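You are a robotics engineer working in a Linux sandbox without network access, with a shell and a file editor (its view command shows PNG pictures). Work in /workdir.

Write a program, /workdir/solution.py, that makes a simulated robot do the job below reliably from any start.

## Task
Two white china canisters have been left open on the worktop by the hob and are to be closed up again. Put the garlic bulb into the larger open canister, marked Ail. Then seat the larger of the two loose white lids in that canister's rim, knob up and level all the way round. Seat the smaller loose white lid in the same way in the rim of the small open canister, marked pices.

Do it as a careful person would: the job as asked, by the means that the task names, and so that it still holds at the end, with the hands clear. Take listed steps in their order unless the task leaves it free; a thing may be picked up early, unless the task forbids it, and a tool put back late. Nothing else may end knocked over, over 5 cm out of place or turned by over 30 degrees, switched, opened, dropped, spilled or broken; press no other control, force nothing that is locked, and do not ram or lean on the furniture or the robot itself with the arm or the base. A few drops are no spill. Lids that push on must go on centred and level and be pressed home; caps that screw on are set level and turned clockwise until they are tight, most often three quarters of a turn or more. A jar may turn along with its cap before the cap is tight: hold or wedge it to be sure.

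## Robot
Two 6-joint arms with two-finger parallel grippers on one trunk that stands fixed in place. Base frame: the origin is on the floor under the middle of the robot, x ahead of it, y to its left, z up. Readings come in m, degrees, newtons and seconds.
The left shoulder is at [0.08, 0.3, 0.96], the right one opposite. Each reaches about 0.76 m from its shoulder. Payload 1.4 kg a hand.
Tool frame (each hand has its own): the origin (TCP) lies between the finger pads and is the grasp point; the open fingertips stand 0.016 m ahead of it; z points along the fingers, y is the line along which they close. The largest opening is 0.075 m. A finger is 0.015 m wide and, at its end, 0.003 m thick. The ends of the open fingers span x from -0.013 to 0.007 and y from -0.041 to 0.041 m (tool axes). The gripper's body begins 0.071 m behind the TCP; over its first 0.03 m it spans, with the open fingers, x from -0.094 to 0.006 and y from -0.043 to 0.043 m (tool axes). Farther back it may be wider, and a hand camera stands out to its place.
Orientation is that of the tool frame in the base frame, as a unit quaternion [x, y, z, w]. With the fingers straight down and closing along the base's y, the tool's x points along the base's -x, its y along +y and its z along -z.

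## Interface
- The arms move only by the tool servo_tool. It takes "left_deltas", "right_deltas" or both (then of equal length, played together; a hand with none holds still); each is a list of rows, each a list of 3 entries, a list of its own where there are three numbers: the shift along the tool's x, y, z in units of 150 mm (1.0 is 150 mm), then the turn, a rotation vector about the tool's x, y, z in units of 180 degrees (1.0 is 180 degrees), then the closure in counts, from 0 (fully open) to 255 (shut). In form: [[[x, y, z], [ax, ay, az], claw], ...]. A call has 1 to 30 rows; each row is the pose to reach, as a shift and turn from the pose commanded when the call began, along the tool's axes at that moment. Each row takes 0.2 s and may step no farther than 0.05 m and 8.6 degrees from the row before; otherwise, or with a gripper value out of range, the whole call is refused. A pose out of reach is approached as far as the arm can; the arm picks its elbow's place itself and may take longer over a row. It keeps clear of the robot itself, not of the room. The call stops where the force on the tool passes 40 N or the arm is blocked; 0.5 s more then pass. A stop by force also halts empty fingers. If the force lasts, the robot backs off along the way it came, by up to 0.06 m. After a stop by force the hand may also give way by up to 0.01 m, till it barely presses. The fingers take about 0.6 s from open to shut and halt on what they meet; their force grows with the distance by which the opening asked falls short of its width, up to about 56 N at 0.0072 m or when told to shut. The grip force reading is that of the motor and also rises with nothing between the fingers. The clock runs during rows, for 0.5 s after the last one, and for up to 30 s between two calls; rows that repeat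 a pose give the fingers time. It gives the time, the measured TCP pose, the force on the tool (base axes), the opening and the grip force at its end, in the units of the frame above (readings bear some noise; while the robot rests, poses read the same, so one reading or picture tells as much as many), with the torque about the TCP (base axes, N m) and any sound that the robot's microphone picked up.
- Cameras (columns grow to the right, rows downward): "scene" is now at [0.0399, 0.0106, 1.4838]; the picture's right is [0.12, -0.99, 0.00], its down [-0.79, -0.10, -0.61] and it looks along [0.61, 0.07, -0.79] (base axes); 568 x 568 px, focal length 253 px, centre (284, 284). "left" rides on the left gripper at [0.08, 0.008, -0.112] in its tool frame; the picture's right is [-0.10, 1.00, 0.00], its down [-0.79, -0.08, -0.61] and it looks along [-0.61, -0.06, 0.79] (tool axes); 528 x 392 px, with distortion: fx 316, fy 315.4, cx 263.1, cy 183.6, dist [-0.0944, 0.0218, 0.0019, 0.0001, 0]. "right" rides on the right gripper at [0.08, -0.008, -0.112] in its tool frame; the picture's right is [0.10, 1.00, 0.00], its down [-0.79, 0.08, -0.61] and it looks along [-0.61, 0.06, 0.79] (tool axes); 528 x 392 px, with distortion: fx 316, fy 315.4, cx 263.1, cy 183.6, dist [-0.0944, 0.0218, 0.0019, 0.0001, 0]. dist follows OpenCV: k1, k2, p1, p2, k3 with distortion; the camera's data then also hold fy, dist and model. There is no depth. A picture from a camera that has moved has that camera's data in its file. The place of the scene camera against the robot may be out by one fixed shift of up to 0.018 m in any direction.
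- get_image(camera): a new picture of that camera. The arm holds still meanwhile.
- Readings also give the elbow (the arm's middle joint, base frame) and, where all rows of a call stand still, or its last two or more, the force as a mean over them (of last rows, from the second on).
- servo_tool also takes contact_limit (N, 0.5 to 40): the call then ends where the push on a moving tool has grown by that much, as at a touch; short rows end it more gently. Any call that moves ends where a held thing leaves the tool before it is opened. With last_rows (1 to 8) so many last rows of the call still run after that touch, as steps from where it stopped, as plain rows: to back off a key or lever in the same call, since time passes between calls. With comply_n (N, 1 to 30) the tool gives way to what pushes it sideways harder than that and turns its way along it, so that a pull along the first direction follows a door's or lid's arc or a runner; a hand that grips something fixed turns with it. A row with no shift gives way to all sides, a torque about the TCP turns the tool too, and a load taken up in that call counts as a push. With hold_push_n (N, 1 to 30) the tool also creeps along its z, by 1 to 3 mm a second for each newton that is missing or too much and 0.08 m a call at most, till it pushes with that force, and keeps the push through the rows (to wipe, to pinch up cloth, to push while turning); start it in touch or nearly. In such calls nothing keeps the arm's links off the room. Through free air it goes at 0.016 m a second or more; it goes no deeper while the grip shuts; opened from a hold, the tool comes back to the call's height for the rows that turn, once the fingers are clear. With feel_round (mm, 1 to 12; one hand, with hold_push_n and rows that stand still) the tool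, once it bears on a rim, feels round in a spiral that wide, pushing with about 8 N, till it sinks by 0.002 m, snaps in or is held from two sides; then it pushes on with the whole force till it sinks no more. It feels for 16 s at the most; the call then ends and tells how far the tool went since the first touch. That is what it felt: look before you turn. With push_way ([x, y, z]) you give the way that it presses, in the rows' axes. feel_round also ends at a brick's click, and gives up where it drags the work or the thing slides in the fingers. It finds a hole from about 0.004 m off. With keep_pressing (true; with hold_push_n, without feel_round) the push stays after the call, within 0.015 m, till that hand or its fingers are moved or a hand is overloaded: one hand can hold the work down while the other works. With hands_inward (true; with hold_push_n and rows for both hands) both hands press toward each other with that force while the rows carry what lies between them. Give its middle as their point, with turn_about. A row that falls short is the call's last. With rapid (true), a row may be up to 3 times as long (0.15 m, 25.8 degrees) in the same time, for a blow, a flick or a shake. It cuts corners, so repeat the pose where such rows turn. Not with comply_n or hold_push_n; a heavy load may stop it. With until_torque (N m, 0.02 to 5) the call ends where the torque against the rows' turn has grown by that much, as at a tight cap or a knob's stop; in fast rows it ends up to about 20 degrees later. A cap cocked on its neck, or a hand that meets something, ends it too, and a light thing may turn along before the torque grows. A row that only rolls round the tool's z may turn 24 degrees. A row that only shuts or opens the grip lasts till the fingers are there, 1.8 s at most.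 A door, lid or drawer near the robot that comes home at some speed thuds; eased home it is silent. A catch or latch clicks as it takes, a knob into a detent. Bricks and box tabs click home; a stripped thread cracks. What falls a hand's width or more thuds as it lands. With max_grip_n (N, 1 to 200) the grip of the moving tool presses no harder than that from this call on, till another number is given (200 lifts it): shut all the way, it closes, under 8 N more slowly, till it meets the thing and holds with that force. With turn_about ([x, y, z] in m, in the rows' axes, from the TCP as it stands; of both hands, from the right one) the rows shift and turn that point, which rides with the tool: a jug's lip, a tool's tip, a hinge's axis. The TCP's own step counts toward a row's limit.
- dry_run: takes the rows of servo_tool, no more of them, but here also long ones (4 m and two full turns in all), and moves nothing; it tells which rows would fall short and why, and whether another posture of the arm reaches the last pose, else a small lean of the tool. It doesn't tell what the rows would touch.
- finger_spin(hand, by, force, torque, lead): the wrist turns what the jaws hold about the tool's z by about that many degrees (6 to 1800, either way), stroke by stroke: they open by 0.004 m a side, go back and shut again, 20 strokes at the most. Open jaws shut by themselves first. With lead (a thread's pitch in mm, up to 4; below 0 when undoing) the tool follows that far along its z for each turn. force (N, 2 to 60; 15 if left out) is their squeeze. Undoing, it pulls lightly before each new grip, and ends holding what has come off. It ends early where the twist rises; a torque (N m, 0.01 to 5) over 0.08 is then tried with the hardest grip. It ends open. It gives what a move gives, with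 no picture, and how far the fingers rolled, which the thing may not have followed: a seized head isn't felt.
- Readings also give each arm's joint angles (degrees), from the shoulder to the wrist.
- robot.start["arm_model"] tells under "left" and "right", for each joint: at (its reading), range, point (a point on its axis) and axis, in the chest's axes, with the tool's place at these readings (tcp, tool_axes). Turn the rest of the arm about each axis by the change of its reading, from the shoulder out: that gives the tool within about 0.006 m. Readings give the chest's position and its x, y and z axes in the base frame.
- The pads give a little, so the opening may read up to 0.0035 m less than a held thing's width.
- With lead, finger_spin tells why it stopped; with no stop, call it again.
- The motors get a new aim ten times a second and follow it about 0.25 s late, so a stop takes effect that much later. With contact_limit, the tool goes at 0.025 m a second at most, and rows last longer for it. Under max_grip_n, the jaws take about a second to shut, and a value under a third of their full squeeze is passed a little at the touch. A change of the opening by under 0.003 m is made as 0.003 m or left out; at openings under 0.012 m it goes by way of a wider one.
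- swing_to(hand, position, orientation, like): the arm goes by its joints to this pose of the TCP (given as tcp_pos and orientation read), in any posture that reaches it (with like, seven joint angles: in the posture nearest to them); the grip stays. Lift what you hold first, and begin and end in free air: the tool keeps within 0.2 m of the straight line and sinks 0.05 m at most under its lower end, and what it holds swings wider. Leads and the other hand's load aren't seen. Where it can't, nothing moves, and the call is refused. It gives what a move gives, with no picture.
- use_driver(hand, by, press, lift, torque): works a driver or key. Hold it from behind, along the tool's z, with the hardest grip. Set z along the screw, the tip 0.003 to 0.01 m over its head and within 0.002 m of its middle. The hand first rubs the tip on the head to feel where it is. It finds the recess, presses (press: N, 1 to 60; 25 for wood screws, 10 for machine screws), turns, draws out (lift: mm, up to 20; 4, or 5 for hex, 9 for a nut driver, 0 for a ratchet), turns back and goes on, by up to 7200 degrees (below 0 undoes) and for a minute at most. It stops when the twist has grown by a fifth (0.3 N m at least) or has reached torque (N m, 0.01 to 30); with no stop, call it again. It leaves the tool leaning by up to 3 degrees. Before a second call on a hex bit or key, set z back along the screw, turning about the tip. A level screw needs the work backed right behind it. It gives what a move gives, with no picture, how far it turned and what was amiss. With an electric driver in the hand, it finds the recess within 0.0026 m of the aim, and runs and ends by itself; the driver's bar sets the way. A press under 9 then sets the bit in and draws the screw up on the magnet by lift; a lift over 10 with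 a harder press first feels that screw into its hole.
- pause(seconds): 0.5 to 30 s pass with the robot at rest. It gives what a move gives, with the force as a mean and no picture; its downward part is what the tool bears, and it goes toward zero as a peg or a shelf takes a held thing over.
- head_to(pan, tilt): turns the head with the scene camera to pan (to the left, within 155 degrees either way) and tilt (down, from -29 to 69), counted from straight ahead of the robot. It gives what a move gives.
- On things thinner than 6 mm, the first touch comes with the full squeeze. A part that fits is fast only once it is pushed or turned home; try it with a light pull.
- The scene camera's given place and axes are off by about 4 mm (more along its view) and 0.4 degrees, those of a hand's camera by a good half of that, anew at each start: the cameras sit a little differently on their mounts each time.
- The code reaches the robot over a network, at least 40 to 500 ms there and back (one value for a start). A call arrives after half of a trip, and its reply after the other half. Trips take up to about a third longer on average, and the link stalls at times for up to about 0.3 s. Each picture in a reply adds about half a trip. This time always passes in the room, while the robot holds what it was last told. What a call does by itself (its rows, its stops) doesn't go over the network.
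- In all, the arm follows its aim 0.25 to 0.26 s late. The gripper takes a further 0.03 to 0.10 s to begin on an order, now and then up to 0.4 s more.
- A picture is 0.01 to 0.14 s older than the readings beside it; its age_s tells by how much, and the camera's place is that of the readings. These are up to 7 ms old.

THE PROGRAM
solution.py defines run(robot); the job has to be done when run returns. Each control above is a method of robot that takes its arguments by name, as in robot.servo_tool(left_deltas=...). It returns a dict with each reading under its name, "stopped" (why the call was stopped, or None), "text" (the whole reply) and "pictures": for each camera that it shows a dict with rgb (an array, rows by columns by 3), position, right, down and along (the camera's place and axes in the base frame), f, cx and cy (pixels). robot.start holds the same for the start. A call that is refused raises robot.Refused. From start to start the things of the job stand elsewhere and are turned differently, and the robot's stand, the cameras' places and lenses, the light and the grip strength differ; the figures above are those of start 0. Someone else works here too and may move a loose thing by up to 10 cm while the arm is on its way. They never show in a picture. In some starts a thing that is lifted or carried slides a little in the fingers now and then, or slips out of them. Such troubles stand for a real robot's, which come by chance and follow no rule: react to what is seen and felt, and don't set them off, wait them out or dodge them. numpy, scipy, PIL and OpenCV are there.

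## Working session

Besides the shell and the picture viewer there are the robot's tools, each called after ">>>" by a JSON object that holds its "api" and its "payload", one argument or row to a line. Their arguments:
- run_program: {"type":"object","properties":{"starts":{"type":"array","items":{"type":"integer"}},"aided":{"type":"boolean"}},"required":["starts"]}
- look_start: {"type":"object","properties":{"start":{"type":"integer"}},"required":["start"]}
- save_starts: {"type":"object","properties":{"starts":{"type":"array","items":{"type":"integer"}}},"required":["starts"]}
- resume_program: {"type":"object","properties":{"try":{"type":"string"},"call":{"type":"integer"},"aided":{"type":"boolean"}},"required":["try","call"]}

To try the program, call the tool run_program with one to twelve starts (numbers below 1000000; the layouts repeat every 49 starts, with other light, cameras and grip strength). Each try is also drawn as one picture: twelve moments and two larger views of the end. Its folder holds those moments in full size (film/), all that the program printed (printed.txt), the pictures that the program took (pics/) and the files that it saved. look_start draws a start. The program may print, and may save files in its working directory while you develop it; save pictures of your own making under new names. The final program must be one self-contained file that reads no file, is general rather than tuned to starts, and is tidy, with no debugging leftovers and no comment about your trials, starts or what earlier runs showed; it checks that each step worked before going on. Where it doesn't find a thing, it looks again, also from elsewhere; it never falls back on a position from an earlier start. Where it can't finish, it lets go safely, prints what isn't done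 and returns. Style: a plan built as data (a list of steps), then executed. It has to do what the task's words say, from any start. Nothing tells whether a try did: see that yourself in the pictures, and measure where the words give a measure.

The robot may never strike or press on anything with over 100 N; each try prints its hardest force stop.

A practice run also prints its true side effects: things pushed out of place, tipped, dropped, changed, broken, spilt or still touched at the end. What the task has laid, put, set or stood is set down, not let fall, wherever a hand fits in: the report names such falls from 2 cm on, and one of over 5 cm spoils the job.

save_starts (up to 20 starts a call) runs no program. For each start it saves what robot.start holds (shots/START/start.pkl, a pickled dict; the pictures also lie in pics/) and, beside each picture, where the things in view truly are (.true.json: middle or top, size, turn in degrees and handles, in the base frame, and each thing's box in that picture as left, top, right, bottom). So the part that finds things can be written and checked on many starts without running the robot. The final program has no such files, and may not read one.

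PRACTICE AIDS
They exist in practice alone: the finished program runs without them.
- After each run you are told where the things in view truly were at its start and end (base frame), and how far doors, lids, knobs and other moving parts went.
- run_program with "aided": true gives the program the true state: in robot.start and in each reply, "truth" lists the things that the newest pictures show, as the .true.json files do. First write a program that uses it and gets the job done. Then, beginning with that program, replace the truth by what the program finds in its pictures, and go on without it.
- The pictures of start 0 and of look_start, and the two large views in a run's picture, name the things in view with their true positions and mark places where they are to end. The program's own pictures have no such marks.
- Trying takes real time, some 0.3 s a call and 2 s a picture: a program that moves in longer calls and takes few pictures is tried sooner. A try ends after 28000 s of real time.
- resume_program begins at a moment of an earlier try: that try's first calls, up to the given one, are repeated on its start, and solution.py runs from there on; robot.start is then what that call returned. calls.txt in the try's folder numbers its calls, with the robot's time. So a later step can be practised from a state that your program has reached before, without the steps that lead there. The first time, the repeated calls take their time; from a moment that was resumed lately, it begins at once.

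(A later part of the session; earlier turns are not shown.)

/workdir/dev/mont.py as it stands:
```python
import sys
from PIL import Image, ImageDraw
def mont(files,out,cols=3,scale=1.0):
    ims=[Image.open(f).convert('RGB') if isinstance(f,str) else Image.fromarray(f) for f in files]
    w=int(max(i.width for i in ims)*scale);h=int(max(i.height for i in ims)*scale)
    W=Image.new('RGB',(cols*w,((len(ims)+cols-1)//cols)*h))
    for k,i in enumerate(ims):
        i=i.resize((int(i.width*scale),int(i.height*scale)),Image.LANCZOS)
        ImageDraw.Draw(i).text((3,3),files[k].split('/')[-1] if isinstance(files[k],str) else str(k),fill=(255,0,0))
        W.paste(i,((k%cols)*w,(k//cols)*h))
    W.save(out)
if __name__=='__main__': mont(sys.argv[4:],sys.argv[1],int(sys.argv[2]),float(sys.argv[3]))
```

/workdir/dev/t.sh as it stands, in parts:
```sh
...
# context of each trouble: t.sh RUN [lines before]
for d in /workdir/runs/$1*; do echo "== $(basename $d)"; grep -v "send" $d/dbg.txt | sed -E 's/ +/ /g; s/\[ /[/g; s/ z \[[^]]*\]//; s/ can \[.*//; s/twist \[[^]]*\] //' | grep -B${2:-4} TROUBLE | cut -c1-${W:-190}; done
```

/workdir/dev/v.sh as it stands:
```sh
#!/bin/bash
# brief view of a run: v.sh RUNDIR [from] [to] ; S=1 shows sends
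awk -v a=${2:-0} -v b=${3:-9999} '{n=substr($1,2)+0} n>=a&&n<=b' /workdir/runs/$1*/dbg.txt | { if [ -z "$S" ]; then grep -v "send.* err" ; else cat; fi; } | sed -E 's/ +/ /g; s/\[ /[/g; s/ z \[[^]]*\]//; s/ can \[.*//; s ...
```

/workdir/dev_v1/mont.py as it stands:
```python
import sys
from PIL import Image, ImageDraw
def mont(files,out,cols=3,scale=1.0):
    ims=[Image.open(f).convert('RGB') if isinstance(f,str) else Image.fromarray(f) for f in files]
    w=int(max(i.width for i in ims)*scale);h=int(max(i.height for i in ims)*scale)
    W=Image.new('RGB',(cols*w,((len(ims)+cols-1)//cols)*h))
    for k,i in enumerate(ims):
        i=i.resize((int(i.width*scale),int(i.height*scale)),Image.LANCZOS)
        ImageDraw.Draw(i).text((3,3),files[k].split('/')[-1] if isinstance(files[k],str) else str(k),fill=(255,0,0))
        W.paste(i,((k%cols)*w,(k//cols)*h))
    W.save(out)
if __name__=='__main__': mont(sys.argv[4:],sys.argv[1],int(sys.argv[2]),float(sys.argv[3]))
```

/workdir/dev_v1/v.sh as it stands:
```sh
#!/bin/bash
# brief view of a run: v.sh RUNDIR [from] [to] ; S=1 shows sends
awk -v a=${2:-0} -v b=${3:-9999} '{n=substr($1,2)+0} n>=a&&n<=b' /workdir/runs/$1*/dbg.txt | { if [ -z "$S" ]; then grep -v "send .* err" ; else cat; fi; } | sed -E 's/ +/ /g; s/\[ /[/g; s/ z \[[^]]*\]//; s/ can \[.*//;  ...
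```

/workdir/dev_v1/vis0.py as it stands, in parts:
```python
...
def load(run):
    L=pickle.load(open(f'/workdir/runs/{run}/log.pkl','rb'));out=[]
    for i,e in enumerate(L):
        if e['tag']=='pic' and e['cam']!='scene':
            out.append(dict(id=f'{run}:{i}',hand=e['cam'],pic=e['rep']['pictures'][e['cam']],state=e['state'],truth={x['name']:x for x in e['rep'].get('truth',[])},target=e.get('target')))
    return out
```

>>> {"api": "run_program", "payload": {
  "starts": [46,0,1,3,4,6,7,9],
  "aided": true
}}

```text
start 46: the program ran to its end; ended at 142 s after 53 calls; force stops 0; side effects: none; picture: runs/026_start46/film.png
truly, at the start (base frame, m): garlic bulb middle [0.789, 0.084, 0.926], turned 37.0 degrees; garlic canister middle [0.577, -0.189, 0.955], turned -134.0 degrees; garlic canister lid middle [0.536, -0.014, 0.918], turned -131.0 degrees; spice canister lid middle [0.672, 0.217, 0.918], turned 119.0 degrees; spice canister middle [0.711, -0.021, 0.944], turned 149.0 degrees; dishwasher start button middle [0.512, -0.327, 0.771], slid to -0.0 (shut 0.0, open 0.002); dishwasher program dial middle [0.503, -0.047, 0.777], turned to 0.0 degrees (shut 0.0, open 240.0); dishwasher power button middle [0.512, 0.013, 0.771], slid to -0.0 (shut 0.0, open 0.002); salt canister middle [0.73, -0.327, 0.955], turned -180.0 degrees; salt canister lid middle [0.73, -0.327, 1.022], turned -180.0 degrees
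truly, at the end (base frame, m): garlic bulb middle [0.809, 0.08, 0.926], turned 9.0 degrees; garlic canister middle [0.577, -0.189, 0.955], turned -134.0 degrees; garlic canister lid middle [0.536, -0.014, 0.918], turned -131.0 degrees; spice canister lid middle [0.55, 0.097, 0.918], turned 90.0 degrees; spice canister middle [0.711, -0.021, 0.944], turned 149.0 degrees; salt canister lid middle [0.73, -0.327, 1.022], turned -180.0 degrees; salt canister middle [0.73, -0.327, 0.955], turned -180.0 degrees
truly, parts that move: dishwasher start button slides from 0 (shut) to 2 (open) mm: -0 at the start, -0 to -0 on the way, -0 at the end; dishwasher program dial turns from 0 (shut) to 240 (open) degrees: 0 at the start, 0 to 0 on the way, 0 at the end; dishwasher power button slides from 0 (shut) to 2 (open) mm: -0 at the start, -0 to -0 on the way, -0 at the end
put the garlic into the large canister: the left hand didn't get hold of the garlic
put the garlic into the large canister: no hand can bring the garlic to the large canister
put the garlic into the large canister: no hand can bring the garlic to the large canister
put the garlic into the large canister: no hand can bring the garlic to the large canister
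put the garlic into the large canister: no hand can bring the garlic to the large canister
put the garlic into the large canister: no hand can bring the garlic to the large canister
put the garlic into the large canister: no hand can bring the garlic to the large canister
put the garlic into the large canister: no hand can bring the garlic to the large canister
Not done: put the garlic into the large canister; seat the large lid on the large canister; seat the small lid on the small canister

start 0: the program ran to its end; ended at 197 s after 94 calls; force stops 0; side effects: none; picture: runs/026_start0/film.png
truly, at the start (base frame, m): garlic bulb middle [0.583, 0.235, 0.926], turned -77.0 degrees; garlic canister middle [0.579, -0.145, 0.955], turned -61.0 degrees; garlic canister lid middle [0.442, 0.001, 0.918], turned -134.0 degrees; spice canister lid middle [0.338, 0.148, 0.918], turned 153.0 degrees; spice canister middle [0.648, 0.124, 0.944], turned 166.0 degrees; dishwasher program dial middle [0.459, -0.102, 0.777], turned to 0.0 degrees (shut 0.0, open 240.0); dishwasher power button middle [0.423, -0.053, 0.771], slid to -0.0 (shut 0.0, open 0.002); salt canister middle [0.778, -0.141, 0.955], turned -135.0 degrees; salt canister lid middle [0.778, -0.141, 1.022], turned -135.0 degrees
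truly, at the end (base frame, m): garlic canister middle [0.579, -0.145, 0.955], turned -61.0 degrees; garlic canister lid middle [0.579, -0.145, 1.022], turned -151.0 degrees; spice canister lid middle [0.652, 0.123, 1.0], turned 165.0 degrees; spice canister middle [0.648, 0.124, 0.944], turned 166.0 degrees; dishwasher program dial middle [0.459, -0.102, 0.777], turned to 0.0 degrees (shut 0.0, open 240.0)
truly, parts that move: dishwasher program dial turns from 0 (shut) to 240 (open) degrees: 0 at the start, 0 to 0 on the way, 0 at the end; dishwasher power button slides from 0 (shut) to 2 (open) mm: -0 at the start, -0 to -0 on the way, -0 at the end; dishwasher start button slides from 0 (shut) to 2 (open) mm: -0 at the start, -0 to -0 on the way, -0 at the end

start 1: the program ran to its end; ended at 199 s after 96 calls; force stops 0; side effects: none; picture: runs/026_start1/film.png
truly, at the start (base frame, m): garlic bulb middle [0.676, 0.372, 0.926], turned -85.0 degrees; garlic canister middle [0.696, -0.003, 0.955], turned 82.0 degrees; garlic canister lid middle [0.552, -0.069, 0.918], turned 35.0 degrees; spice canister lid middle [0.334, 0.114, 0.918], turned 69.0 degrees; spice canister middle [0.556, 0.221, 0.944], turned -26.0 degrees; dishwasher program dial middle [0.459, -0.031, 0.777], turned to 0.0 degrees (shut 0.0, open 240.0); dishwasher start button middle [0.664, -0.223, 0.771], slid to -0.0 (shut 0.0, open 0.002)
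truly, at the end (base frame, m): garlic canister middle [0.696, -0.003, 0.955], turned 81.0 degrees; garlic canister lid middle [0.696, -0.004, 1.022], turned -10.0 degrees; spice canister lid middle [0.56, 0.221, 1.0], turned 64.0 degrees; spice canister middle [0.557, 0.221, 0.944], turned -26.0 degrees
truly, parts that move: dishwasher program dial turns from 0 (shut) to 240 (open) degrees: 0 at the start, 0 to 0 on the way, 0 at the end; dishwasher start button slides from 0 (shut) to 2 (open) mm: -0 at the start, -0 to -0 on the way, -0 at the end; dishwasher power button slides from 0 (shut) to 2 (open) mm: -0 at the start, -0 to -0 on the way, -0 at the end
seat the large lid on the large canister: the right hand doesn't see the large lid where it was

start 3: the program ran to its end; ended at 290 s after 131 calls; force stops 0; side effects: none; picture: runs/026_start3/film.png
truly, at the start (base frame, m): garlic bulb middle [0.572, 0.384, 0.926], turned -100.0 degrees; garlic canister middle [0.627, -0.016, 0.955], turned -164.0 degrees; garlic canister lid middle [0.515, 0.126, 0.918], turned -142.0 degrees; spice canister lid middle [0.479, 0.323, 0.918], turned -147.0 degrees; spice canister middle [0.616, 0.237, 0.944], turned -38.0 degrees; dishwasher program dial middle [0.459, -0.031, 0.777], turned to 0.0 degrees (shut 0.0, open 240.0); dishwasher start button middle [0.664, -0.223, 0.771], slid to -0.0 (shut 0.0, open 0.002)
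truly, at the end (base frame, m): garlic canister middle [0.627, -0.016, 0.955], turned -163.0 degrees; garlic canister lid middle [0.625, -0.018, 1.022], turned -165.0 degrees; spice canister lid middle [0.619, 0.238, 1.0], turned -128.0 degrees; spice canister middle [0.616, 0.237, 0.944], turned -38.0 degrees
truly, parts that move: dishwasher program dial turns from 0 (shut) to 240 (open) degrees: 0 at the start, 0 to 0 on the way, 0 at the end; dishwasher start button slides from 0 (shut) to 2 (open) mm: -0 at the start, -0 to -0 on the way, -0 at the end; dishwasher power button slides from 0 (shut) to 2 (open) mm: -0 at the start, -0 to -0 on the way, -0 at the end
seat the large lid on the large canister: the large lid slipped out of the right hand
seat the large lid on the large canister: the large lid slipped out of the right hand
seat the large lid on the large canister: the right hand doesn't see the large lid where it was

start 4: the program ran to its end; ended at 197 s after 94 calls; force stops 0; side effects: none; picture: runs/026_start4/film.png
truly, at the start (base frame, m): garlic bulb middle [0.646, 0.266, 0.926], turned -118.0 degrees; garlic canister middle [0.646, -0.103, 0.955], turned 69.0 degrees; garlic canister lid middle [0.497, 0.001, 0.918], turned 97.0 degrees; spice canister lid middle [0.472, 0.271, 0.918], turned 71.0 degrees; spice canister middle [0.636, 0.081, 0.944], turned -115.0 degrees; dishwasher program dial middle [0.495, -0.067, 0.777], turned to 0.0 degrees (shut 0.0, open 240.0); dishwasher power button middle [0.459, -0.018, 0.771], slid to -0.0 (shut 0.0, open 0.002); dishwasher start button middle [0.699, -0.258, 0.771], slid to -0.0 (shut 0.0, open 0.002)
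truly, at the end (base frame, m): garlic canister middle [0.646, -0.103, 0.955], turned 69.0 degrees; garlic canister lid middle [0.646, -0.103, 1.022], turned 70.0 degrees; spice canister lid middle [0.639, 0.081, 1.0], turned 63.0 degrees; spice canister middle [0.636, 0.081, 0.944], turned -115.0 degrees
truly, parts that move: dishwasher program dial turns from 0 (shut) to 240 (open) degrees: 0 at the start, 0 to 0 on the way, 0 at the end; dishwasher power button slides from 0 (shut) to 2 (open) mm: -0 at the start, -0 to -0 on the way, -0 at the end; dishwasher start button slides from 0 (shut) to 2 (open) mm: -0 at the start, -0 to -0 on the way, -0 at the end

start 6: the program ran to its end; ended at 284 s after 132 calls; force stops 0; side effects: none; picture: runs/026_start6/film.png
truly, at the start (base frame, m): garlic bulb middle [0.636, 0.27, 0.926], turned -131.0 degrees; garlic canister middle [0.663, -0.188, 0.955], turned 11.0 degrees; garlic canister lid middle [0.605, -0.022, 0.918], turned -57.0 degrees; spice canister lid middle [0.473, 0.009, 0.918], turned -96.0 degrees; spice canister middle [0.685, 0.067, 0.944], turned 50.0 degrees; dishwasher program dial middle [0.53, -0.102, 0.777], turned to 0.0 degrees (shut 0.0, open 240.0); dishwasher power button middle [0.494, -0.053, 0.771], slid to -0.0 (shut 0.0, open 0.002)
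truly, at the end (base frame, m): garlic canister middle [0.663, -0.188, 0.955], turned 11.0 degrees; garlic canister lid middle [0.667, -0.189, 1.022], turned -79.0 degrees; spice canister lid middle [0.688, 0.064, 1.0], turned -41.0 degrees; spice canister middle [0.685, 0.067, 0.944], turned 50.0 degrees
truly, parts that move: dishwasher program dial turns from 0 (shut) to 240 (open) degrees: 0 at the start, 0 to 0 on the way, 0 at the end; dishwasher power button slides from 0 (shut) to 2 (open) mm: -0 at the start, -0 to -0 on the way, -0 at the end; dishwasher start button slides from 0 (shut) to 2 (open) mm: -0 at the start, -0 to -0 on the way, -0 at the end
seat the small lid on the small canister: the small lid slipped out of the left hand

start 7: the program ran to its end; ended at 264 s after 119 calls; force stops 0; side effects: none; picture: runs/026_start7/film.png
truly, at the start (base frame, m): garlic bulb middle [0.487, 0.168, 0.926], turned -133.0 degrees; garlic canister middle [0.654, -0.117, 0.955], turned 11.0 degrees; garlic canister lid middle [0.505, -0.038, 0.918], turned -42.0 degrees; spice canister lid middle [0.392, 0.093, 0.918], turned -72.0 degrees; spice canister middle [0.706, 0.084, 0.944], turned -126.0 degrees; dishwasher program dial middle [0.495, -0.137, 0.777], turned to 0.0 degrees (shut 0.0, open 240.0); dishwasher power button middle [0.459, -0.089, 0.771], slid to -0.0 (shut 0.0, open 0.002); salt canister middle [0.794, -0.196, 0.955], turned -135.0 degrees; salt canister lid middle [0.794, -0.196, 1.022], turned -135.0 degrees
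truly, at the end (base frame, m): garlic canister middle [0.654, -0.117, 0.955], turned 11.0 degrees; garlic canister lid middle [0.652, -0.119, 1.022], turned -80.0 degrees; spice canister lid middle [0.706, 0.087, 1.0], turned -35.0 degrees; spice canister middle [0.706, 0.084, 0.944], turned -126.0 degrees; dishwasher program dial middle [0.495, -0.137, 0.777], turned to 0.0 degrees (shut 0.0, open 240.0)
truly, parts that move: dishwasher program dial turns from 0 (shut) to 240 (open) degrees: 0 at the start, 0 to 0 on the way, 0 at the end; dishwasher power button slides from 0 (shut) to 2 (open) mm: -0 at the start, -0 to -0 on the way, -0 at the end
seat the small lid on the small canister: the small lid isn't seated true
seat the small lid on the small canister: the small lid slipped out of the left hand
seat the small lid on the small canister: no hand can bring the small lid to the small canister
seat the small lid on the small canister: no hand can bring the small lid to the small canister
seat the small lid on the small canister: no hand can bring the small lid to the small canister
seat the small lid on the small canister: no hand can bring the small lid to the small canister
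seat the small lid on the small canister: no hand can bring the small lid to the small canister
seat the small lid on the small canister: no hand can bring the small lid to the small canister
Not done: seat the small lid on the small canister

start 9: the program ran to its end; ended at 190 s after 92 calls; force stops 0; side effects: none; picture: runs/026_start9/film.png
truly, at the start (base frame, m): garlic bulb middle [0.501, 0.144, 0.926], turned -162.0 degrees; garlic canister middle [0.632, -0.209, 0.955], turned 140.0 degrees; garlic canister lid middle [0.571, -0.049, 0.918], turned -148.0 degrees; spice canister lid middle [0.368, 0.124, 0.918], turned 116.0 degrees; spice canister middle [0.636, 0.057, 0.944], turned -147.0 degrees; dishwasher program dial middle [0.459, -0.102, 0.777], turned to 0.0 degrees (shut 0.0, open 240.0); dishwasher start button middle [0.664, -0.294, 0.771], slid to -0.0 (shut 0.0, open 0.002); salt canister middle [0.759, -0.161, 0.955], turned -135.0 degrees; salt canister lid middle [0.759, -0.161, 1.022], turned -135.0 degrees
truly, at the end (base frame, m): garlic canister middle [0.632, -0.209, 0.955], turned 140.0 degrees; garlic canister lid middle [0.632, -0.209, 1.022], turned -130.0 degrees; spice canister lid middle [0.637, 0.058, 1.0], turned 123.0 degrees; spice canister middle [0.636, 0.057, 0.944], turned -147.0 degrees; dishwasher program dial middle [0.459, -0.102, 0.777], turned to 0.0 degrees (shut 0.0, open 240.0)
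truly, parts that move: dishwasher program dial turns from 0 (shut) to 240 (open) degrees: 0 at the start, 0 to 0 on the way, 0 at the end; dishwasher start button slides from 0 (shut) to 2 (open) mm: -0 at the start, -0 to -0 on the way, -0 at the end; dishwasher power button slides from 0 (shut) to 2 (open) mm: -0 at the start, -0 to -0 on the way, -0 at the end
```

```bash
cd /workdir; for s in 0 1 3 4 6 7 9; do echo "== $s"; dev/v.sh 026_start$s/ 2>/dev/null | head -0; grep -E "REL|PLAN|TROUBLE|PUT" runs/026_start$s/dbg.txt | sed -E 's/ +/ /g; s/\[ /[/g; s/ can \[.*//' | cut -c1-150 | awk '!/PUT/ || 0' ; done; dev/v.sh 026_start46 24 46
```

```text
== 0
[9 30s] PLAN garlic cost 2.4 left grip 2/0 way [-1.9 53. ] off bearing 6 off axis -2 None
[34 86s] PLAN large lid cost 0.4 right grip 2/0 way [41.9 41. ] off bearing 6 off axis -5 None
[50 119s] REL est [2.5 -5. 38.3] lean 0.2 dyaw -0 TRUE [3. -5. 37.5] lean 0 dyaw -1
[53 125s] REL est [-0.6 0. 14.5] lean 0.3 dyaw -0 TRUE [0. 0. 14.5] lean 1 dyaw 0
[59 134s] REL est [0. 0.1 0.1] lean 0.1 dyaw -0 TRUE [0. 0. -0.5] lean 0 dyaw 0
[61 136s] REL est [-0.8 -0.5 -0. ] lean 0.2 dyaw 0 TRUE [0. 0. -0.5] lean 0 dyaw 0
[63 141s] PLAN small lid cost 1.2 left grip 2/0 way [-23.8 53. ] off bearing 6 off axis 2 None
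[77 170s] REL est [-0.1 0.2 37.9] lean 0.5 dyaw -1 TRUE [2. -1. 37.5] lean 1 dyaw -3
[80 176s] REL est [1.6 3.1 19. ] lean 0.6 dyaw -0 TRUE [3. 2. 18.5] lean 0 dyaw -1
[83 178s] REL est [-1.8 1.8 18.5] lean 0.3 dyaw -1 TRUE [1. 1. 18.5] lean 1 dyaw -1
[85 180s] REL est [0.4 0.4 19.1] lean 0.5 dyaw -1 TRUE [2. 0. 19.5] lean 0 dyaw -1
[91 189s] REL est [2.4 -0.5 0.1] lean 0.2 dyaw -1 TRUE [4. -1. -0.5] lean 0 dyaw -1
[93 192s] REL est [3. -0.6 -0. ] lean 0.5 dyaw -1 TRUE [4. -1. -0.5] lean 0 dyaw -1
== 1
[9 27s] PLAN garlic cost 4.7 left grip 2/0 way [6.4 53. ] off bearing -0 off axis 6 None
[35 77s] PLAN large lid cost 11.0 right grip 2/0 way [66.3 56. ] off bearing 42 off axis 31 None
[37 87s] TROUBLE the right hand doesn't see the large lid where it was
[41 97s] PLAN large lid cost 9.8 right grip 2/0 way [62.8 56. ] off bearing 30 off axis 32 None
[56 132s] REL est [-9.6 -0.2 50.8] lean 17.2 dyaw 1 TRUE [-9. -1. 52.5] lean 16 dyaw -2
[59 138s] REL est [-3.3 -0.3 27.8] lean 17.9 dyaw -1 TRUE [-4. -2. 29.5] lean 17 dyaw -3
[65 149s] REL est [0.1 0.5 -0.9] lean 0.8 dyaw -1 TRUE [0. -1. -0.5] lean 0 dyaw -1
[67 151s] REL est [-0.5 -1.6 -0.2] lean 1.3 dyaw -1 TRUE [0. -1. -0.5] lean 0 dyaw -1
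[69 157s] PLAN small lid cost 0.7 left grip 2/0 way [-16.4 41. ] off bearing 18 off axis 1 None
[83 181s] REL est [-4.7 4.4 35.9] lean 0.8 dyaw -1 TRUE [-2. 4. 34.5] lean 1 dyaw -1
[87 186s] REL est [0.9 -0.3 15.1] lean 0.1 dyaw -0 TRUE [3. -1. 14.5] lean 1 dyaw 0
[93 194s] REL est [1.5 0.2 1.2] lean 0.5 dyaw 0 TRUE [3. 0. -0.5] lean 0 dyaw 0
[95 195s] REL est [1.3 0.5 1.1] lean 0.7 dyaw 0 TRUE [3. 0. -0.5] lean 0 dyaw 0
== 3
[9 30s] PLAN garlic cost 1.8 left grip 2/0 way [3.8 53. ] off bearing -6 off axis 4 None
[34 88s] PLAN large lid cost 2.6 right grip 2/0 way [42.8 56. ] off bearing -0 off axis 5 None
[45 114s] TROUBLE the large lid slipped out of the right hand
[49 123s] PLAN large lid cost 2.9 right grip 2/0 way [42.3 56. ] off bearing 0 off axis 7 None
[60 147s] TROUBLE the large lid slipped out of the right hand
[64 156s] PLAN large lid cost 2.8 right grip 2/0 way [36.6 56. ] off bearing -6 off axis 7 None
[66 162s] TROUBLE the right hand doesn't see the large lid where it was
[70 172s] PLAN large lid cost 2.7 right grip 2/0 way [42.3 56. ] off bearing -6 off axis 8 None
[86 206s] REL est [-2.2 1.9 42.5] lean 5.6 dyaw -0 TRUE [-1. 2. 41.5] lean 5 dyaw 1
[90 212s] REL est [0.3 0.3 11.8] lean 2.4 dyaw -2 TRUE [1. 1. 11.5] lean 2 dyaw -1
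[94 217s] REL est [1. 1.6 28.7] lean 4.0 dyaw -2 TRUE [0. 0. 29.5] lean 3 dyaw -1
[96 219s] REL est [-0.1 1. 18.9] lean 2.9 dyaw -2 TRUE [-1. -1. 18.5] lean 2 dyaw -1
[102 230s] REL est [-0.3 0.2 -0.1] lean 0.7 dyaw -2 TRUE [-2. -2. -0.5] lean 0 dyaw -2
[104 232s] REL est [-2. -1.4 -0.4] lean 1.1 dyaw -3 TRUE [-2. -2. -0.5] lean 0 dyaw -2
[106 238s] PLAN small lid cost 0.6 left grip 2/0 way [-15.3 46. ] off bearing -18 off axis 42 None
[120 268s] REL est [-0. -0.1 33.6] lean 0.3 dyaw 3 TRUE [1. 0. 32.5] lean 1 dyaw 3
[122 274s] REL est [1.2 1.7 16.9] lean 0.7 dyaw -0 TRUE [2. 2. 16.5] lean 1 dyaw 1
[128 284s] REL est [2.6 1. 1.2] lean 0.8 dyaw -1 TRUE [3. 1. -0.5] lean 0 dyaw 0
[130 286s] REL est [2.4 0.9 1.1] lean 1.0 dyaw -1 TRUE [3. 1. -0.5] lean 0 dyaw 0
== 4
[9 28s] PLAN garlic cost 5.8 left grip 2/0 way [-13.5 41. ] off bearing -12 off axis -13 None
[34 84s] PLAN large lid cost 1.6 right grip 2/0 way [41.8 56. ] off bearing 6 off axis 35 None
[48 116s] REL est [0.8 -3.2 31.6] lean 3.4 dyaw 3 TRUE [-4. -4. 33.5] lean 2 dyaw 3
[51 122s] REL est [-6.1 -0.5 19.1] lean 3.1 dyaw 0 TRUE [-6. -1. 19.5] lean 2 dyaw 0
[55 127s] REL est [-3. -0.4 13.9] lean 2.4 dyaw 1 TRUE [-3. 0. 14.5] lean 2 dyaw 1
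[57 128s] REL est [0.2 0.1 19.1] lean 3.4 dyaw -0 TRUE [0. 0. 19.5] lean 3 dyaw 0
[63 141s] REL est [0.1 -0.2 -0.2] lean 0.7 dyaw -0 TRUE [0. 0. -0.5] lean 0 dyaw 1
[65 143s] REL est [-0.4 -0.2 -0.1] lean 0.3 dyaw -1 TRUE [0. 0. -0.5] lean 0 dyaw 1
[67 148s] PLAN small lid cost 1.2 left grip 2/0 way [-8.3 56. ] off bearing -6 off axis 11 None
[81 175s] REL est [-1.3 -2.3 36.4] lean 0.3 dyaw 0 TRUE [0. -3. 35.5] lean 1 dyaw -2
[84 180s] REL est [1.1 0.6 17.5] lean 0.2 dyaw -1 TRUE [2. 0. 17.5] lean 1 dyaw -2
[91 190s] REL est [0.3 1. 0.1] lean 0.5 dyaw -1 TRUE [3. 0. -0.5] lean 0 dyaw -2
[93 192s] REL est [0.8 0.9 -0. ] lean 0.3 dyaw -2 TRUE [3. 0. -0.5] lean 0 dyaw -2
== 6
[9 29s] PLAN garlic cost 8.0 left grip 2/0 way [-3.2 53. ] off bearing 0 off axis -3 (array([47.5, 12.5, 90. ]), 0)
[31 74s] PLAN garlic cost 1.4 right grip 2/0 way [45.5 53. ] off bearing 0 off axis -31 None
[54 127s] PLAN large lid cost 1.2 right grip 2/0 way [33.3 56. ] off bearing 6 off axis 0 None
[69 165s] REL est [-13.6 -3.7 34.7] lean 1.9 dyaw 0 TRUE [-14. -4. 33.5] lean 1 dyaw 0
[72 170s] REL est [-1.5 -2.7 13.8] lean 0.4 dyaw -1 TRUE [0. -3. 13.5] lean 0 dyaw 0
[75 175s] REL est [1.3 -1.6 15.4] lean 0.3 dyaw -0 TRUE [3. -2. 15.5] lean 0 dyaw 0
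[82 192s] REL est [2.8 -1.5 0.2] lean 0.1 dyaw -1 TRUE [4. -1. -0.5] lean 0 dyaw 0
[84 194s] REL est [3. -1.2 0.1] lean 0.1 dyaw 0 TRUE [4. -1. -0.5] lean 0 dyaw 0
[86 198s] PLAN small lid cost 5.0 left grip 2/0 way [-71.8 56. ] off bearing -36 off axis 24 None
[98 220s] TROUBLE the small lid slipped out of the left hand
[102 228s] PLAN small lid cost 5.0 left grip 2/0 way [-63.9 56. ] off bearing -30 off axis 22 None
[116 258s] REL est [-4.1 5.5 40.2] lean 13.3 dyaw -0 TRUE [-2. 3. 41.5] lean 12 dyaw -2
[119 263s] REL est [1.2 2.2 23.5] lean 14.4 dyaw -0 TRUE [3. 2. 24.5] lean 13 dyaw -1
[123 267s] REL est [-2.5 1.5 22.5] lean 13.7 dyaw -0 TRUE [-1. 1. 23.5] lean 12 dyaw -1
[129 277s] REL est [0. -2.1 -1.2] lean 0.1 dyaw -1 TRUE [3. -3. -0.5] lean 0 dyaw -1
[131 279s] REL est [-0.4 -1.6 -1.1] lean 1.3 dyaw -0 TRUE [3. -3. -0.5] lean 0 dyaw -1
== 7
[9 29s] PLAN garlic cost 1.7 right grip 2/0 way [66.2 50. ] off bearing 18 off axis -24 None
[34 94s] PLAN large lid cost 1.7 right grip 2/0 way [49.1 56. ] off bearing 18 off axis 0 None
[49 130s] REL est [2.5 1. 36.1] lean 0.5 dyaw 1 TRUE [3. 1. 35.5] lean 1 dyaw 0
[52 139s] REL est [-0.7 -1.6 11.4] lean 0.7 dyaw -0 TRUE [-1. -1. 11.5] lean 1 dyaw -1
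[54 141s] REL est [0.6 -0.5 16.1] lean 0.4 dyaw -0 TRUE [-1. -2. 16.5] lean 1 dyaw -1
[60 152s] REL est [-0.6 -1.6 0.4] lean 0.4 dyaw -1 TRUE [-2. -2. -0.5] lean 0 dyaw -1
[62 154s] REL est [-2.1 -2.1 0.5] lean 0.3 dyaw -1 TRUE [-2. -2. -0.5] lean 0 dyaw -1
[64 159s] PLAN small lid cost 4.5 left grip 2/0 way [-50.5 56. ] off bearing -18 off axis 22 None
[78 188s] REL est [0.6 4.3 27.7] lean 7.7 dyaw 0 TRUE [3. 3. 28.5] lean 7 dyaw -1
[82 194s] REL est [1.2 3. 16.9] lean 6.7 dyaw 0 TRUE [2. 3. 17.5] lean 5 dyaw -1
[85 197s] REL est [-1.8 0.6 18.4] lean 6.2 dyaw -1 TRUE [0. 0. 18.5] lean 5 dyaw -1
[91 207s] REL est [-0.9 1.6 -0.2] lean 0.2 dyaw 2 TRUE [3. 0. -0.5] lean 0 dyaw 0
[93 210s] REL est [-1.2 1.4 1.2] lean 0.8 dyaw 4 TRUE [3. 0. -0.5] lean 0 dyaw 0
[93 210s] TROUBLE the small lid isn't seated true
[97 220s] PLAN small lid cost 2.3 left grip 2/0 way [-12.6 65. ] off bearing 6 off axis 15 None
[99 226s] REL est [-5.8 2.6 1.1] lean 0.6 dyaw 9 TRUE [3. 0. -0.5] lean 0 dyaw 0
[101 230s] REL est [-0.9 1.1 0.5] lean 9.8 dyaw 40 TRUE [3. 0. -0.5] lean 0 dyaw 0
[105 237s] REL est [-0.1 1.1 0.5] lean 0.7 dyaw 8 TRUE [3. 0. -0.5] lean 0 dyaw 0
[108 241s] REL est [0.7 0.9 -0.1] lean 0.9 dyaw 5 TRUE [3. 0. -0.5] lean 0 dyaw 0
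[110 249s] TROUBLE the small lid slipped out of the left hand
[114 259s] TROUBLE no hand can bring the small lid to the small canister
[115 259s] TROUBLE no hand can bring the small lid to the small canister
[116 259s] TROUBLE no hand can bring the small lid to the small canister
[117 259s] TROUBLE no hand can bring the small lid to the small canister
[118 259s] TROUBLE no hand can bring the small lid to the small canister
[119 259s] TROUBLE no hand can bring the small lid to the small canister
== 9
[9 27s] PLAN garlic cost 1.1 right grip 2/0 way [44.5 53. ] off bearing 0 off axis 45 None
[35 83s] PLAN large lid cost 1.3 right grip 2/0 way [-4. 46.] off bearing -30 off axis -36 None
[51 115s] REL est [-0.3 -2.5 40.1] lean 3.0 dyaw -1 TRUE [0. -3. 39.5] lean 3 dyaw -1
[55 120s] REL est [-0.4 0.3 14.6] lean 0.4 dyaw 1 TRUE [0. 0. 14.5] lean 0 dyaw 0
[61 131s] REL est [0. 0.7 0.1] lean 0.5 dyaw 1 TRUE [0. 0. -0.5] lean 0 dyaw 0
[63 133s] REL est [0.2 0.7 0.2] lean 0.8 dyaw 1 TRUE [0. 0. -0.5] lean 0 dyaw 0
[65 137s] PLAN small lid cost 1.1 left grip 2/0 way [-28.5 56. ] off bearing -0 off axis 35 None
[79 165s] REL est [-3.4 0.4 37.8] lean 0.6 dyaw -1 TRUE [-2. 0. 37.5] lean 1 dyaw -1
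[83 173s] REL est [0.2 0.7 16.7] lean 0.5 dyaw 1 TRUE [2. 0. 16.5] lean 0 dyaw 0
[89 183s] REL est [0.8 0.6 -0.3] lean 0.5 dyaw -0 TRUE [1. 1. -0.5] lean 0 dyaw 0
[91 185s] REL est [0.8 0.7 -0.1] lean 0.3 dyaw -0 TRUE [1. 1. -0.5] lean 0 dyaw 0
[27 69s] look left lc:0.93/0.20 sc:0.96/0.08 ll:0.87/0.83 gg:0.73/1.00 sc:0.87/0.39 shift [0.4 3.8 -0.6] tilt 46 s107 LOAD 0.93 0.72 grip [-0.2 0. 2. ] lean 0.4 yaw 0 TRUE [0.549, 0.097, 0.929] yaw 90
[34 81s] survey lc(578,-184,45)0.85 sc(710,-16,59)0.91 ll(536,-9,50)0.93 sl(550,99,0)0.98 gg(790,87,0)0.92 sc(733,-322,-0)0.93
[34 81s] PLAN garlic cost 68.1 left grip 18/45 way [-34.3 74. ] off bearing -18 off axis -34 (array([70., 15., 90.]), 0)
[36 98s] look left sc:0.66/0.53 gg:0.76/1.00 sc?:0.28/0.05 shift [1.2 5.6 0.3] tilt 58 s36 
[38 102s] look left sc?:0.45/0.47 gg:0.76/1.00 shift [1.4 5.8 -0.1] tilt 74 s34 
[41 108s] look left sc:0.87/0.08 gg:0.76/0.98 shift [0.7 5.6 -0.6] tilt 74 s13 
[43 115s] TROUBLE the left hand didn't get hold of the garlic
```

```bash
cd /workdir; S=1 dev/v.sh 026_start7/ 2>/dev/null; W=230 S=1 dev/v.sh 026_start7 86 115;  python3 dev/mont.py /tmp/m.png 3 0.5 runs/026_start7/d{091,093,099,101,108}_left.jpg runs/026_start46/d041_left.jpg
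```

```text
[86 200s] send left 6 err spare 30 q4 10 F [8.8 -3.3 2.5] op 16.0 
[86 200s] send-miss left err [0.1 1.1 3.2]
[87 201s] send left 2 err spare 28 q4 10 F [-5.1 0.4 -2.8] op 16.0 
[88 202s] send left 2 err spare 28 q4 10 F [-0.1 0. -1. ] op 21.8 
[89 204s] send left 2 err spare 28 q4 10 F [1.3 -0.9 -0.5] op 47.9 
[90 207s] send left 13 err spare 54 q4 7 F [0.2 -0.3 -1.6] op 47.9 
[90 207s] send-miss left err [-0.5 0.7 2.8]
[91 207s] look left sc:0.71/0.10 sl:0.82/0.60 sc:0.71/0.54 shift [8.4 10. -11.8] tilt 66 s54 
[91 207s] REL est [-0.9 1.6 -0.2] lean 0.2 dyaw 2 TRUE [3. 0. -0.5] lean 0 dyaw 0
[92 210s] send left 5 err spare 43 q4 26 F [4. -1.3 -0.3] op 47.9 
[92 210s] send-miss left err [-0.7 -0.8 2.2]
[93 210s] look left lc:0.81/0.15 sc:0.92/0.22 sl:0.83/0.60 sc:0.77/0.62 shift [9.2 10.4 -9.9] tilt 55 s45 
[93 210s] REL est [-1.2 1.4 1.2] lean 0.8 dyaw 4 TRUE [3. 0. -0.5] lean 0 dyaw 0
[93 210s] TROUBLE the small lid isn't seated true
[94 214s] send left 3 err spare 43 q4 26 F [-0.3 1.6 -2. ] op 50.8 
[95 216s] send left 9 err spare 37 q4 34 F [2.4 -1.9 0.4] op 50.8 
[95 216s] send-miss left err [-1.5 1.4 1.1]
[96 220s] send left 18 err spare 127 q4 63 F [2. -0.1 3. ] op 75.0 
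[96 220s] send-miss left err [-1.3 -1.6 -0.1]
[97 220s] survey lc(645,-116,10)0.87 sc(696,85,54)0.79 sl(689,88,63)0.97 sc(783,-192,-0)0.73
[97 220s] PLAN small lid cost 2.3 left grip 2/0 way [-12.6 65. ] off bearing 6 off axis 15 None
[98 226s] send left 19 err spare 56 q4 19 F [-4.1 2.1 -1.8] op 75.0 
[98 226s] send-miss left err [1.4 0.3 2. ]
[99 226s] look left lc:0.78/0.13 sc:0.90/0.22 sl:0.80/0.61 sc:0.74/0.60 shift [9. 10.4 -8.7] tilt 57 s57 
[99 226s] REL est [-5.8 2.6 1.1] lean 0.6 dyaw 9 TRUE [3. 0. -0.5] lean 0 dyaw 0
[100 230s] send left 8 err spare 43 q4 8 F [-4. 1.2 -0.9] op 75.0 
[100 230s] send-miss left err [-0.6 -1.3 3.7]
[101 230s] look left sc:0.72/0.15 sl:0.71/0.60 sc:0.68/0.58 shift [9.6 8.4 -8.6] tilt 65 s45 
[101 230s] REL est [-0.9 1.1 0.5] lean 9.8 dyaw 40 TRUE [3. 0. -0.5] lean 0 dyaw 0
[102 234s] send left 1 err spare 43 q4 8 F [-5.2 1.4 -1.3] op 47.9 
[103 236s] send left 7 err spare 34 q4 7 F [-8. 1.8 -2.2] op 47.9 
[103 236s] send-miss left err [1.9 -0.6 5.7]
[104 237s] send left 3 err spare 36 q4 7 F [-4.6 1.6 -1.9] op 47.9 
[104 237s] send-miss left err [-1. -0.9 -0.6]
[105 237s] look left sc:0.70/0.30 sl:0.76/0.49 sc:0.72/0.52 shift [9.5 9.5 -9.4] tilt 65 s37 
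[105 237s] REL est [-0.1 1.1 0.5] lean 0.7 dyaw 8 TRUE [3. 0. -0.5] lean 0 dyaw 0
[106 240s] send left 3 err spare 33 q4 8 F [-7.9 3.1 -1.6] op 47.9 
[106 240s] send-miss left err [-0.4 -0.4 5.1]
[107 241s] send left 3 err spare 33 q4 8 F [-6.9 2.8 -0.3] op 47.9 
[107 241s] send-miss left err [-0.1 0.4 -2.3]
[108 241s] look left sc:0.72/0.29 sl:0.77/0.49 sc:0.70/0.50 shift [9.3 9.9 -9.2] tilt 65 s34 
[108 241s] REL est [0.7 0.9 -0.1] lean 0.9 dyaw 5 TRUE [3. 0. -0.5] lean 0 dyaw 0
[109 246s] send left 5 err spare 33 q4 8 F [-7.3 2.9 0. ] op 16.2 {'max_grip_n': 25}
[110 249s] send left 8 stopped in row 8 (left hand): the held thing left the tool; the comman err spare 20 q4 18 F [4.3 -2. 2. ] op 0.0 
[110 249s] send-miss left err [-1.1 1.6 10. ]
[110 249s] TROUBLE the small lid slipped out of the left hand
[111 251s] send left 3 err spare 18 q4 18 F [-6.4 2.1 -2.8] op 49.6 
[112 253s] send left 9 err spare 15 q4 26 F [7.8 -2.8 2.8] op 49.6 
[112 253s] send-miss left err [-1.4 0.3 -1.4]
[113 259s] send left 26 err spare 128 q4 63 F [2.5 0.1 2.1] op 74.5 
[113 259s] send-miss left err [-1.8 -2.5 2.6]
[114 259s] survey lc(645,-117,10)0.87 sc(695,85,54)0.79 sl(817,101,58)0.62 sc(784,-192,-0)0.73
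[114 259s] TROUBLE no hand can bring the small lid to the small canister
[115 259s] survey lc(645,-117,10)0.87 sc(695,85,54)0.79 sl(817,101,58)0.62 sc(784,-192,-0)0.73
[115 259s] TROUBLE no hand can bring the small lid to the small canister
```

View /tmp/m.png

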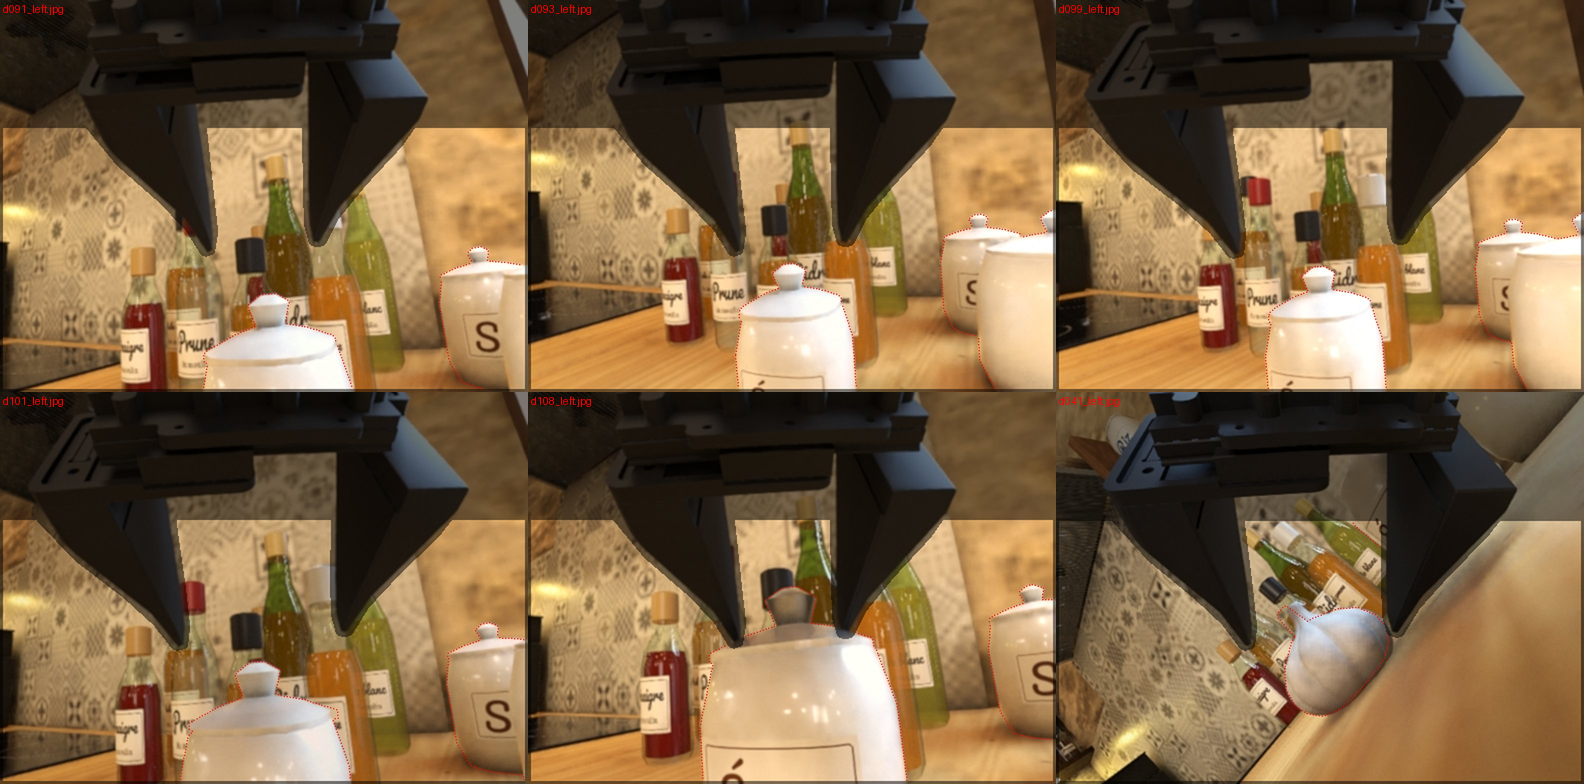

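```bash
cd /workdir/dev; cat bundle.py | head -70; ls ../runs | tr '\n' ' '; du -sh ../runs; df -h /workdir | tail -1; python3 - <<'E'
import pickle
L=pickle.load(open('/workdir/runs/026_start7/log.pkl','rb'))
print([x for x in L[91][2]['truth'] if 'spice' in x['name']])
E
```

```text
import sys
from vis0 import *
from scipy.optimize import least_squares
from scipy.sparse import lil_matrix
from PIL import Image
np.set_printoptions(precision=4,suppress=True,linewidth=170)
ZF=np.array([0,.04,.12,.25,.4,.55,.7,.85,1.0])
GZ=np.array([0.0,0.003,0.008,0.014,0.020,0.026,0.032,0.037])
P0=dict(nl=[3.0],asp=[1.0],big=[.0485,.0095,.016,.020],small=[.0335,.0095,.016,.020],fl0=[0.006],knob=[.007,.0105,.032,.004,.037],nc=[3.0],
  cb=list(0.055*np.array([.78,.84,.91,.97,1,1,.97,.93,.87])),cs=list(0.038*np.array([.78,.84,.91,.97,1,1,.97,.93,.87])),mouth=[.044,.029],
  gar=[.012,.019,.025,.028,.028,.025,.019,.010])
NL,NC,RAD=18,36,True
def shapes(P):
    S={}
    for n,k in (('garlic canister lid','big'),('spice canister lid','small')):
        sec=squircle(P['nl'][0],NL,P['asp'][0],RAD);a,z1,z2,z3=P[k];r0,r1,z4,r2,z5=P['knob']
        S[n]=[lathe(sec,[(a,P['fl0'][0]),(a,z1),(a*.6,z2),(r0,z3)]),lathe(sec,[(r0,z3),(r1,z4),(r2,z5)])]
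    sec=squircle(P['nc'][0],NC,1,True)
    S['garlic canister']=[lathe(sec,zip(P['cb'],ZF*.11)),lathe(sec,[(P['mouth'][0],.11)])]
    S['spice canister']=[lathe(sec,zip(P['cs'],ZF*.088)),lathe(sec,[(P['mouth'][1],.088)])]
    S['garlic bulb']=[lathe(squircle(2,24),zip(P['gar'],GZ))]
    return S
def pack(P): return np.concatenate([P[k] for k in P0])
def unpack(x):
    o={};i=0
    for k in P0: o[k]=x[i:i+len(P0[k])];i+=len(P0[k])
    return o
def setcam(d,c):
    v=d['v'];v.p=d['p0']+c[:3];v.R=Rotation.from_rotvec(c[3:]).as_matrix()@d['R0']
def opose(d,n,O):
    t=d['truth'][n];o=O.get((d['id'].split(':')[0],n,tuple(t['centre'])),np.zeros(3))
    return np.array([t['centre'][0]+o[0],t['centre'][1]+o[1],0.9]),rot('z',t['yaw']+np.degrees(o[2]))
def samples(d,S,O,spacing=4):
    v=d['v'];out=[];polys=[]
    names=[n for n in S if n in d['truth'] and d['truth'][n]['tilt']==0]
    names.sort(key=lambda n:np.linalg.norm(np.array(d['truth'][n]['centre'])-v.p))
    for n in names:
        p,R=opose(d,n,O)
        if ((p-v.p)@v.R)[2]<0.07 or np.abs(v.norm(p)).max()>1.2: continue
        H=[hull_samples(V,p,R,v,spacing) for V in S[n]]
        for k,(X,nr,abt,poly) in enumerate(H):
            uv=v.project(p+X@R.T);ok=(uv[:,0]>4)&(uv[:,0]<v.w-5)&(uv[:,1]>4)&(uv[:,1]<v.h-5)
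            if not ok.any(): continue
            sign=1
            if n.endswith('lid'): ok&=~inside(H[1-k][3],uv,1)
            elif k==1:
                sign=-1
                if v.p[2]<p[2]+S[n][1][0,2]+0.025: continue
            for q in polys: ok&=~inside(q,uv,2)
            ok&=sample(d['dark'],uv[None])[0]<0.1
            if ok.sum(): out.append(dict(n=n,k=k,a=abt[0][ok],b=abt[1][ok],t=abt[2][ok],nr=nr[ok],uv=uv[ok],sign=sign))
        polys+=[h[3] for h in H]
    return out
def search(v,s,L):
    t=np.arange(-L-1,L+1.01,0.5);pr=sample(v.blue,s['uv'][:,None]+t[None,:,None]*s['nr'][:,None])
    g=(pr[:,:-4]-pr[:,4:])*s['sign'];t=t[2:-2]
    k=np.argmax(g*np.exp(-0.5*(t/(L*0.8))**2),1).clip(1,len(t)-2);i=np.arange(len(k))
    a,b,c=g[i,k-1],g[i,k],g[i,k+1];off=np.clip(0.5*(a-c)/np.minimum(a-2*b+c,-1e-3),-1,1)*0.5
    return t[k]+off,np.clip(b-6,0,30)/30
def resid(d,S,O):
    r=[]
    for s in d['S']:
        V=S[s['n']][s['k']];p,R=opose(d,s['n'],O)
        X=V[s['a']]*(1-s['t'][:,None])+V[s['b']]*s['t'][:,None]
        r.append(np.sum((d['v'].project(p+X@R.T)-s['hit'])*s['nr'],1)*s['w'])
    return np.concatenate(r) if r else np.zeros(0)
def match(d,S,O,L):
    d['S']=samples(d,S,O)
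    for s in d['S']:
        off,w=search(d['v'],s,L);s['hit']=s['uv']+off[:,None]*s['nr'];s['w']=w
004_start40 005_start0 006_start0 007_start0 007_start12 007_start2 008_start2 009_start2 010_start18 011_start18 012_start18 013_start18 013_start24 014_start18 015_start18 016_start18 016_start67 017_start18 018_start18 018_start24 019_start24 020_start24 021_start24 021_start39 021_start5 022_start15 022_start2 022_start27 022_start34 022_start46 022_start8 023_start34 024_start34 024_start46 025_start46 026_start0 026_start1 026_start3 026_start4 026_start46 026_start6 026_start7 026_start9 1.5G	../runs
/dev/vda        252G  3.5G   78G   5% /
[{'name': 'spice canister lid', 'centre': [0.709, 0.084, 1.0], 'size': [0.067, 0.064, 0.037], 'yaw': -36.0, 'tilt': 0, 'foot_top_z': [0.982, 1.019]}, {'name': 'spice canister', 'centre': [0.706, 0.084, 0.944], 'size': [0.076, 0.076, 0.088], 'yaw': -126.0, 'tilt': 0, 'foot_top_z': [0.9, 0.988]}]
```

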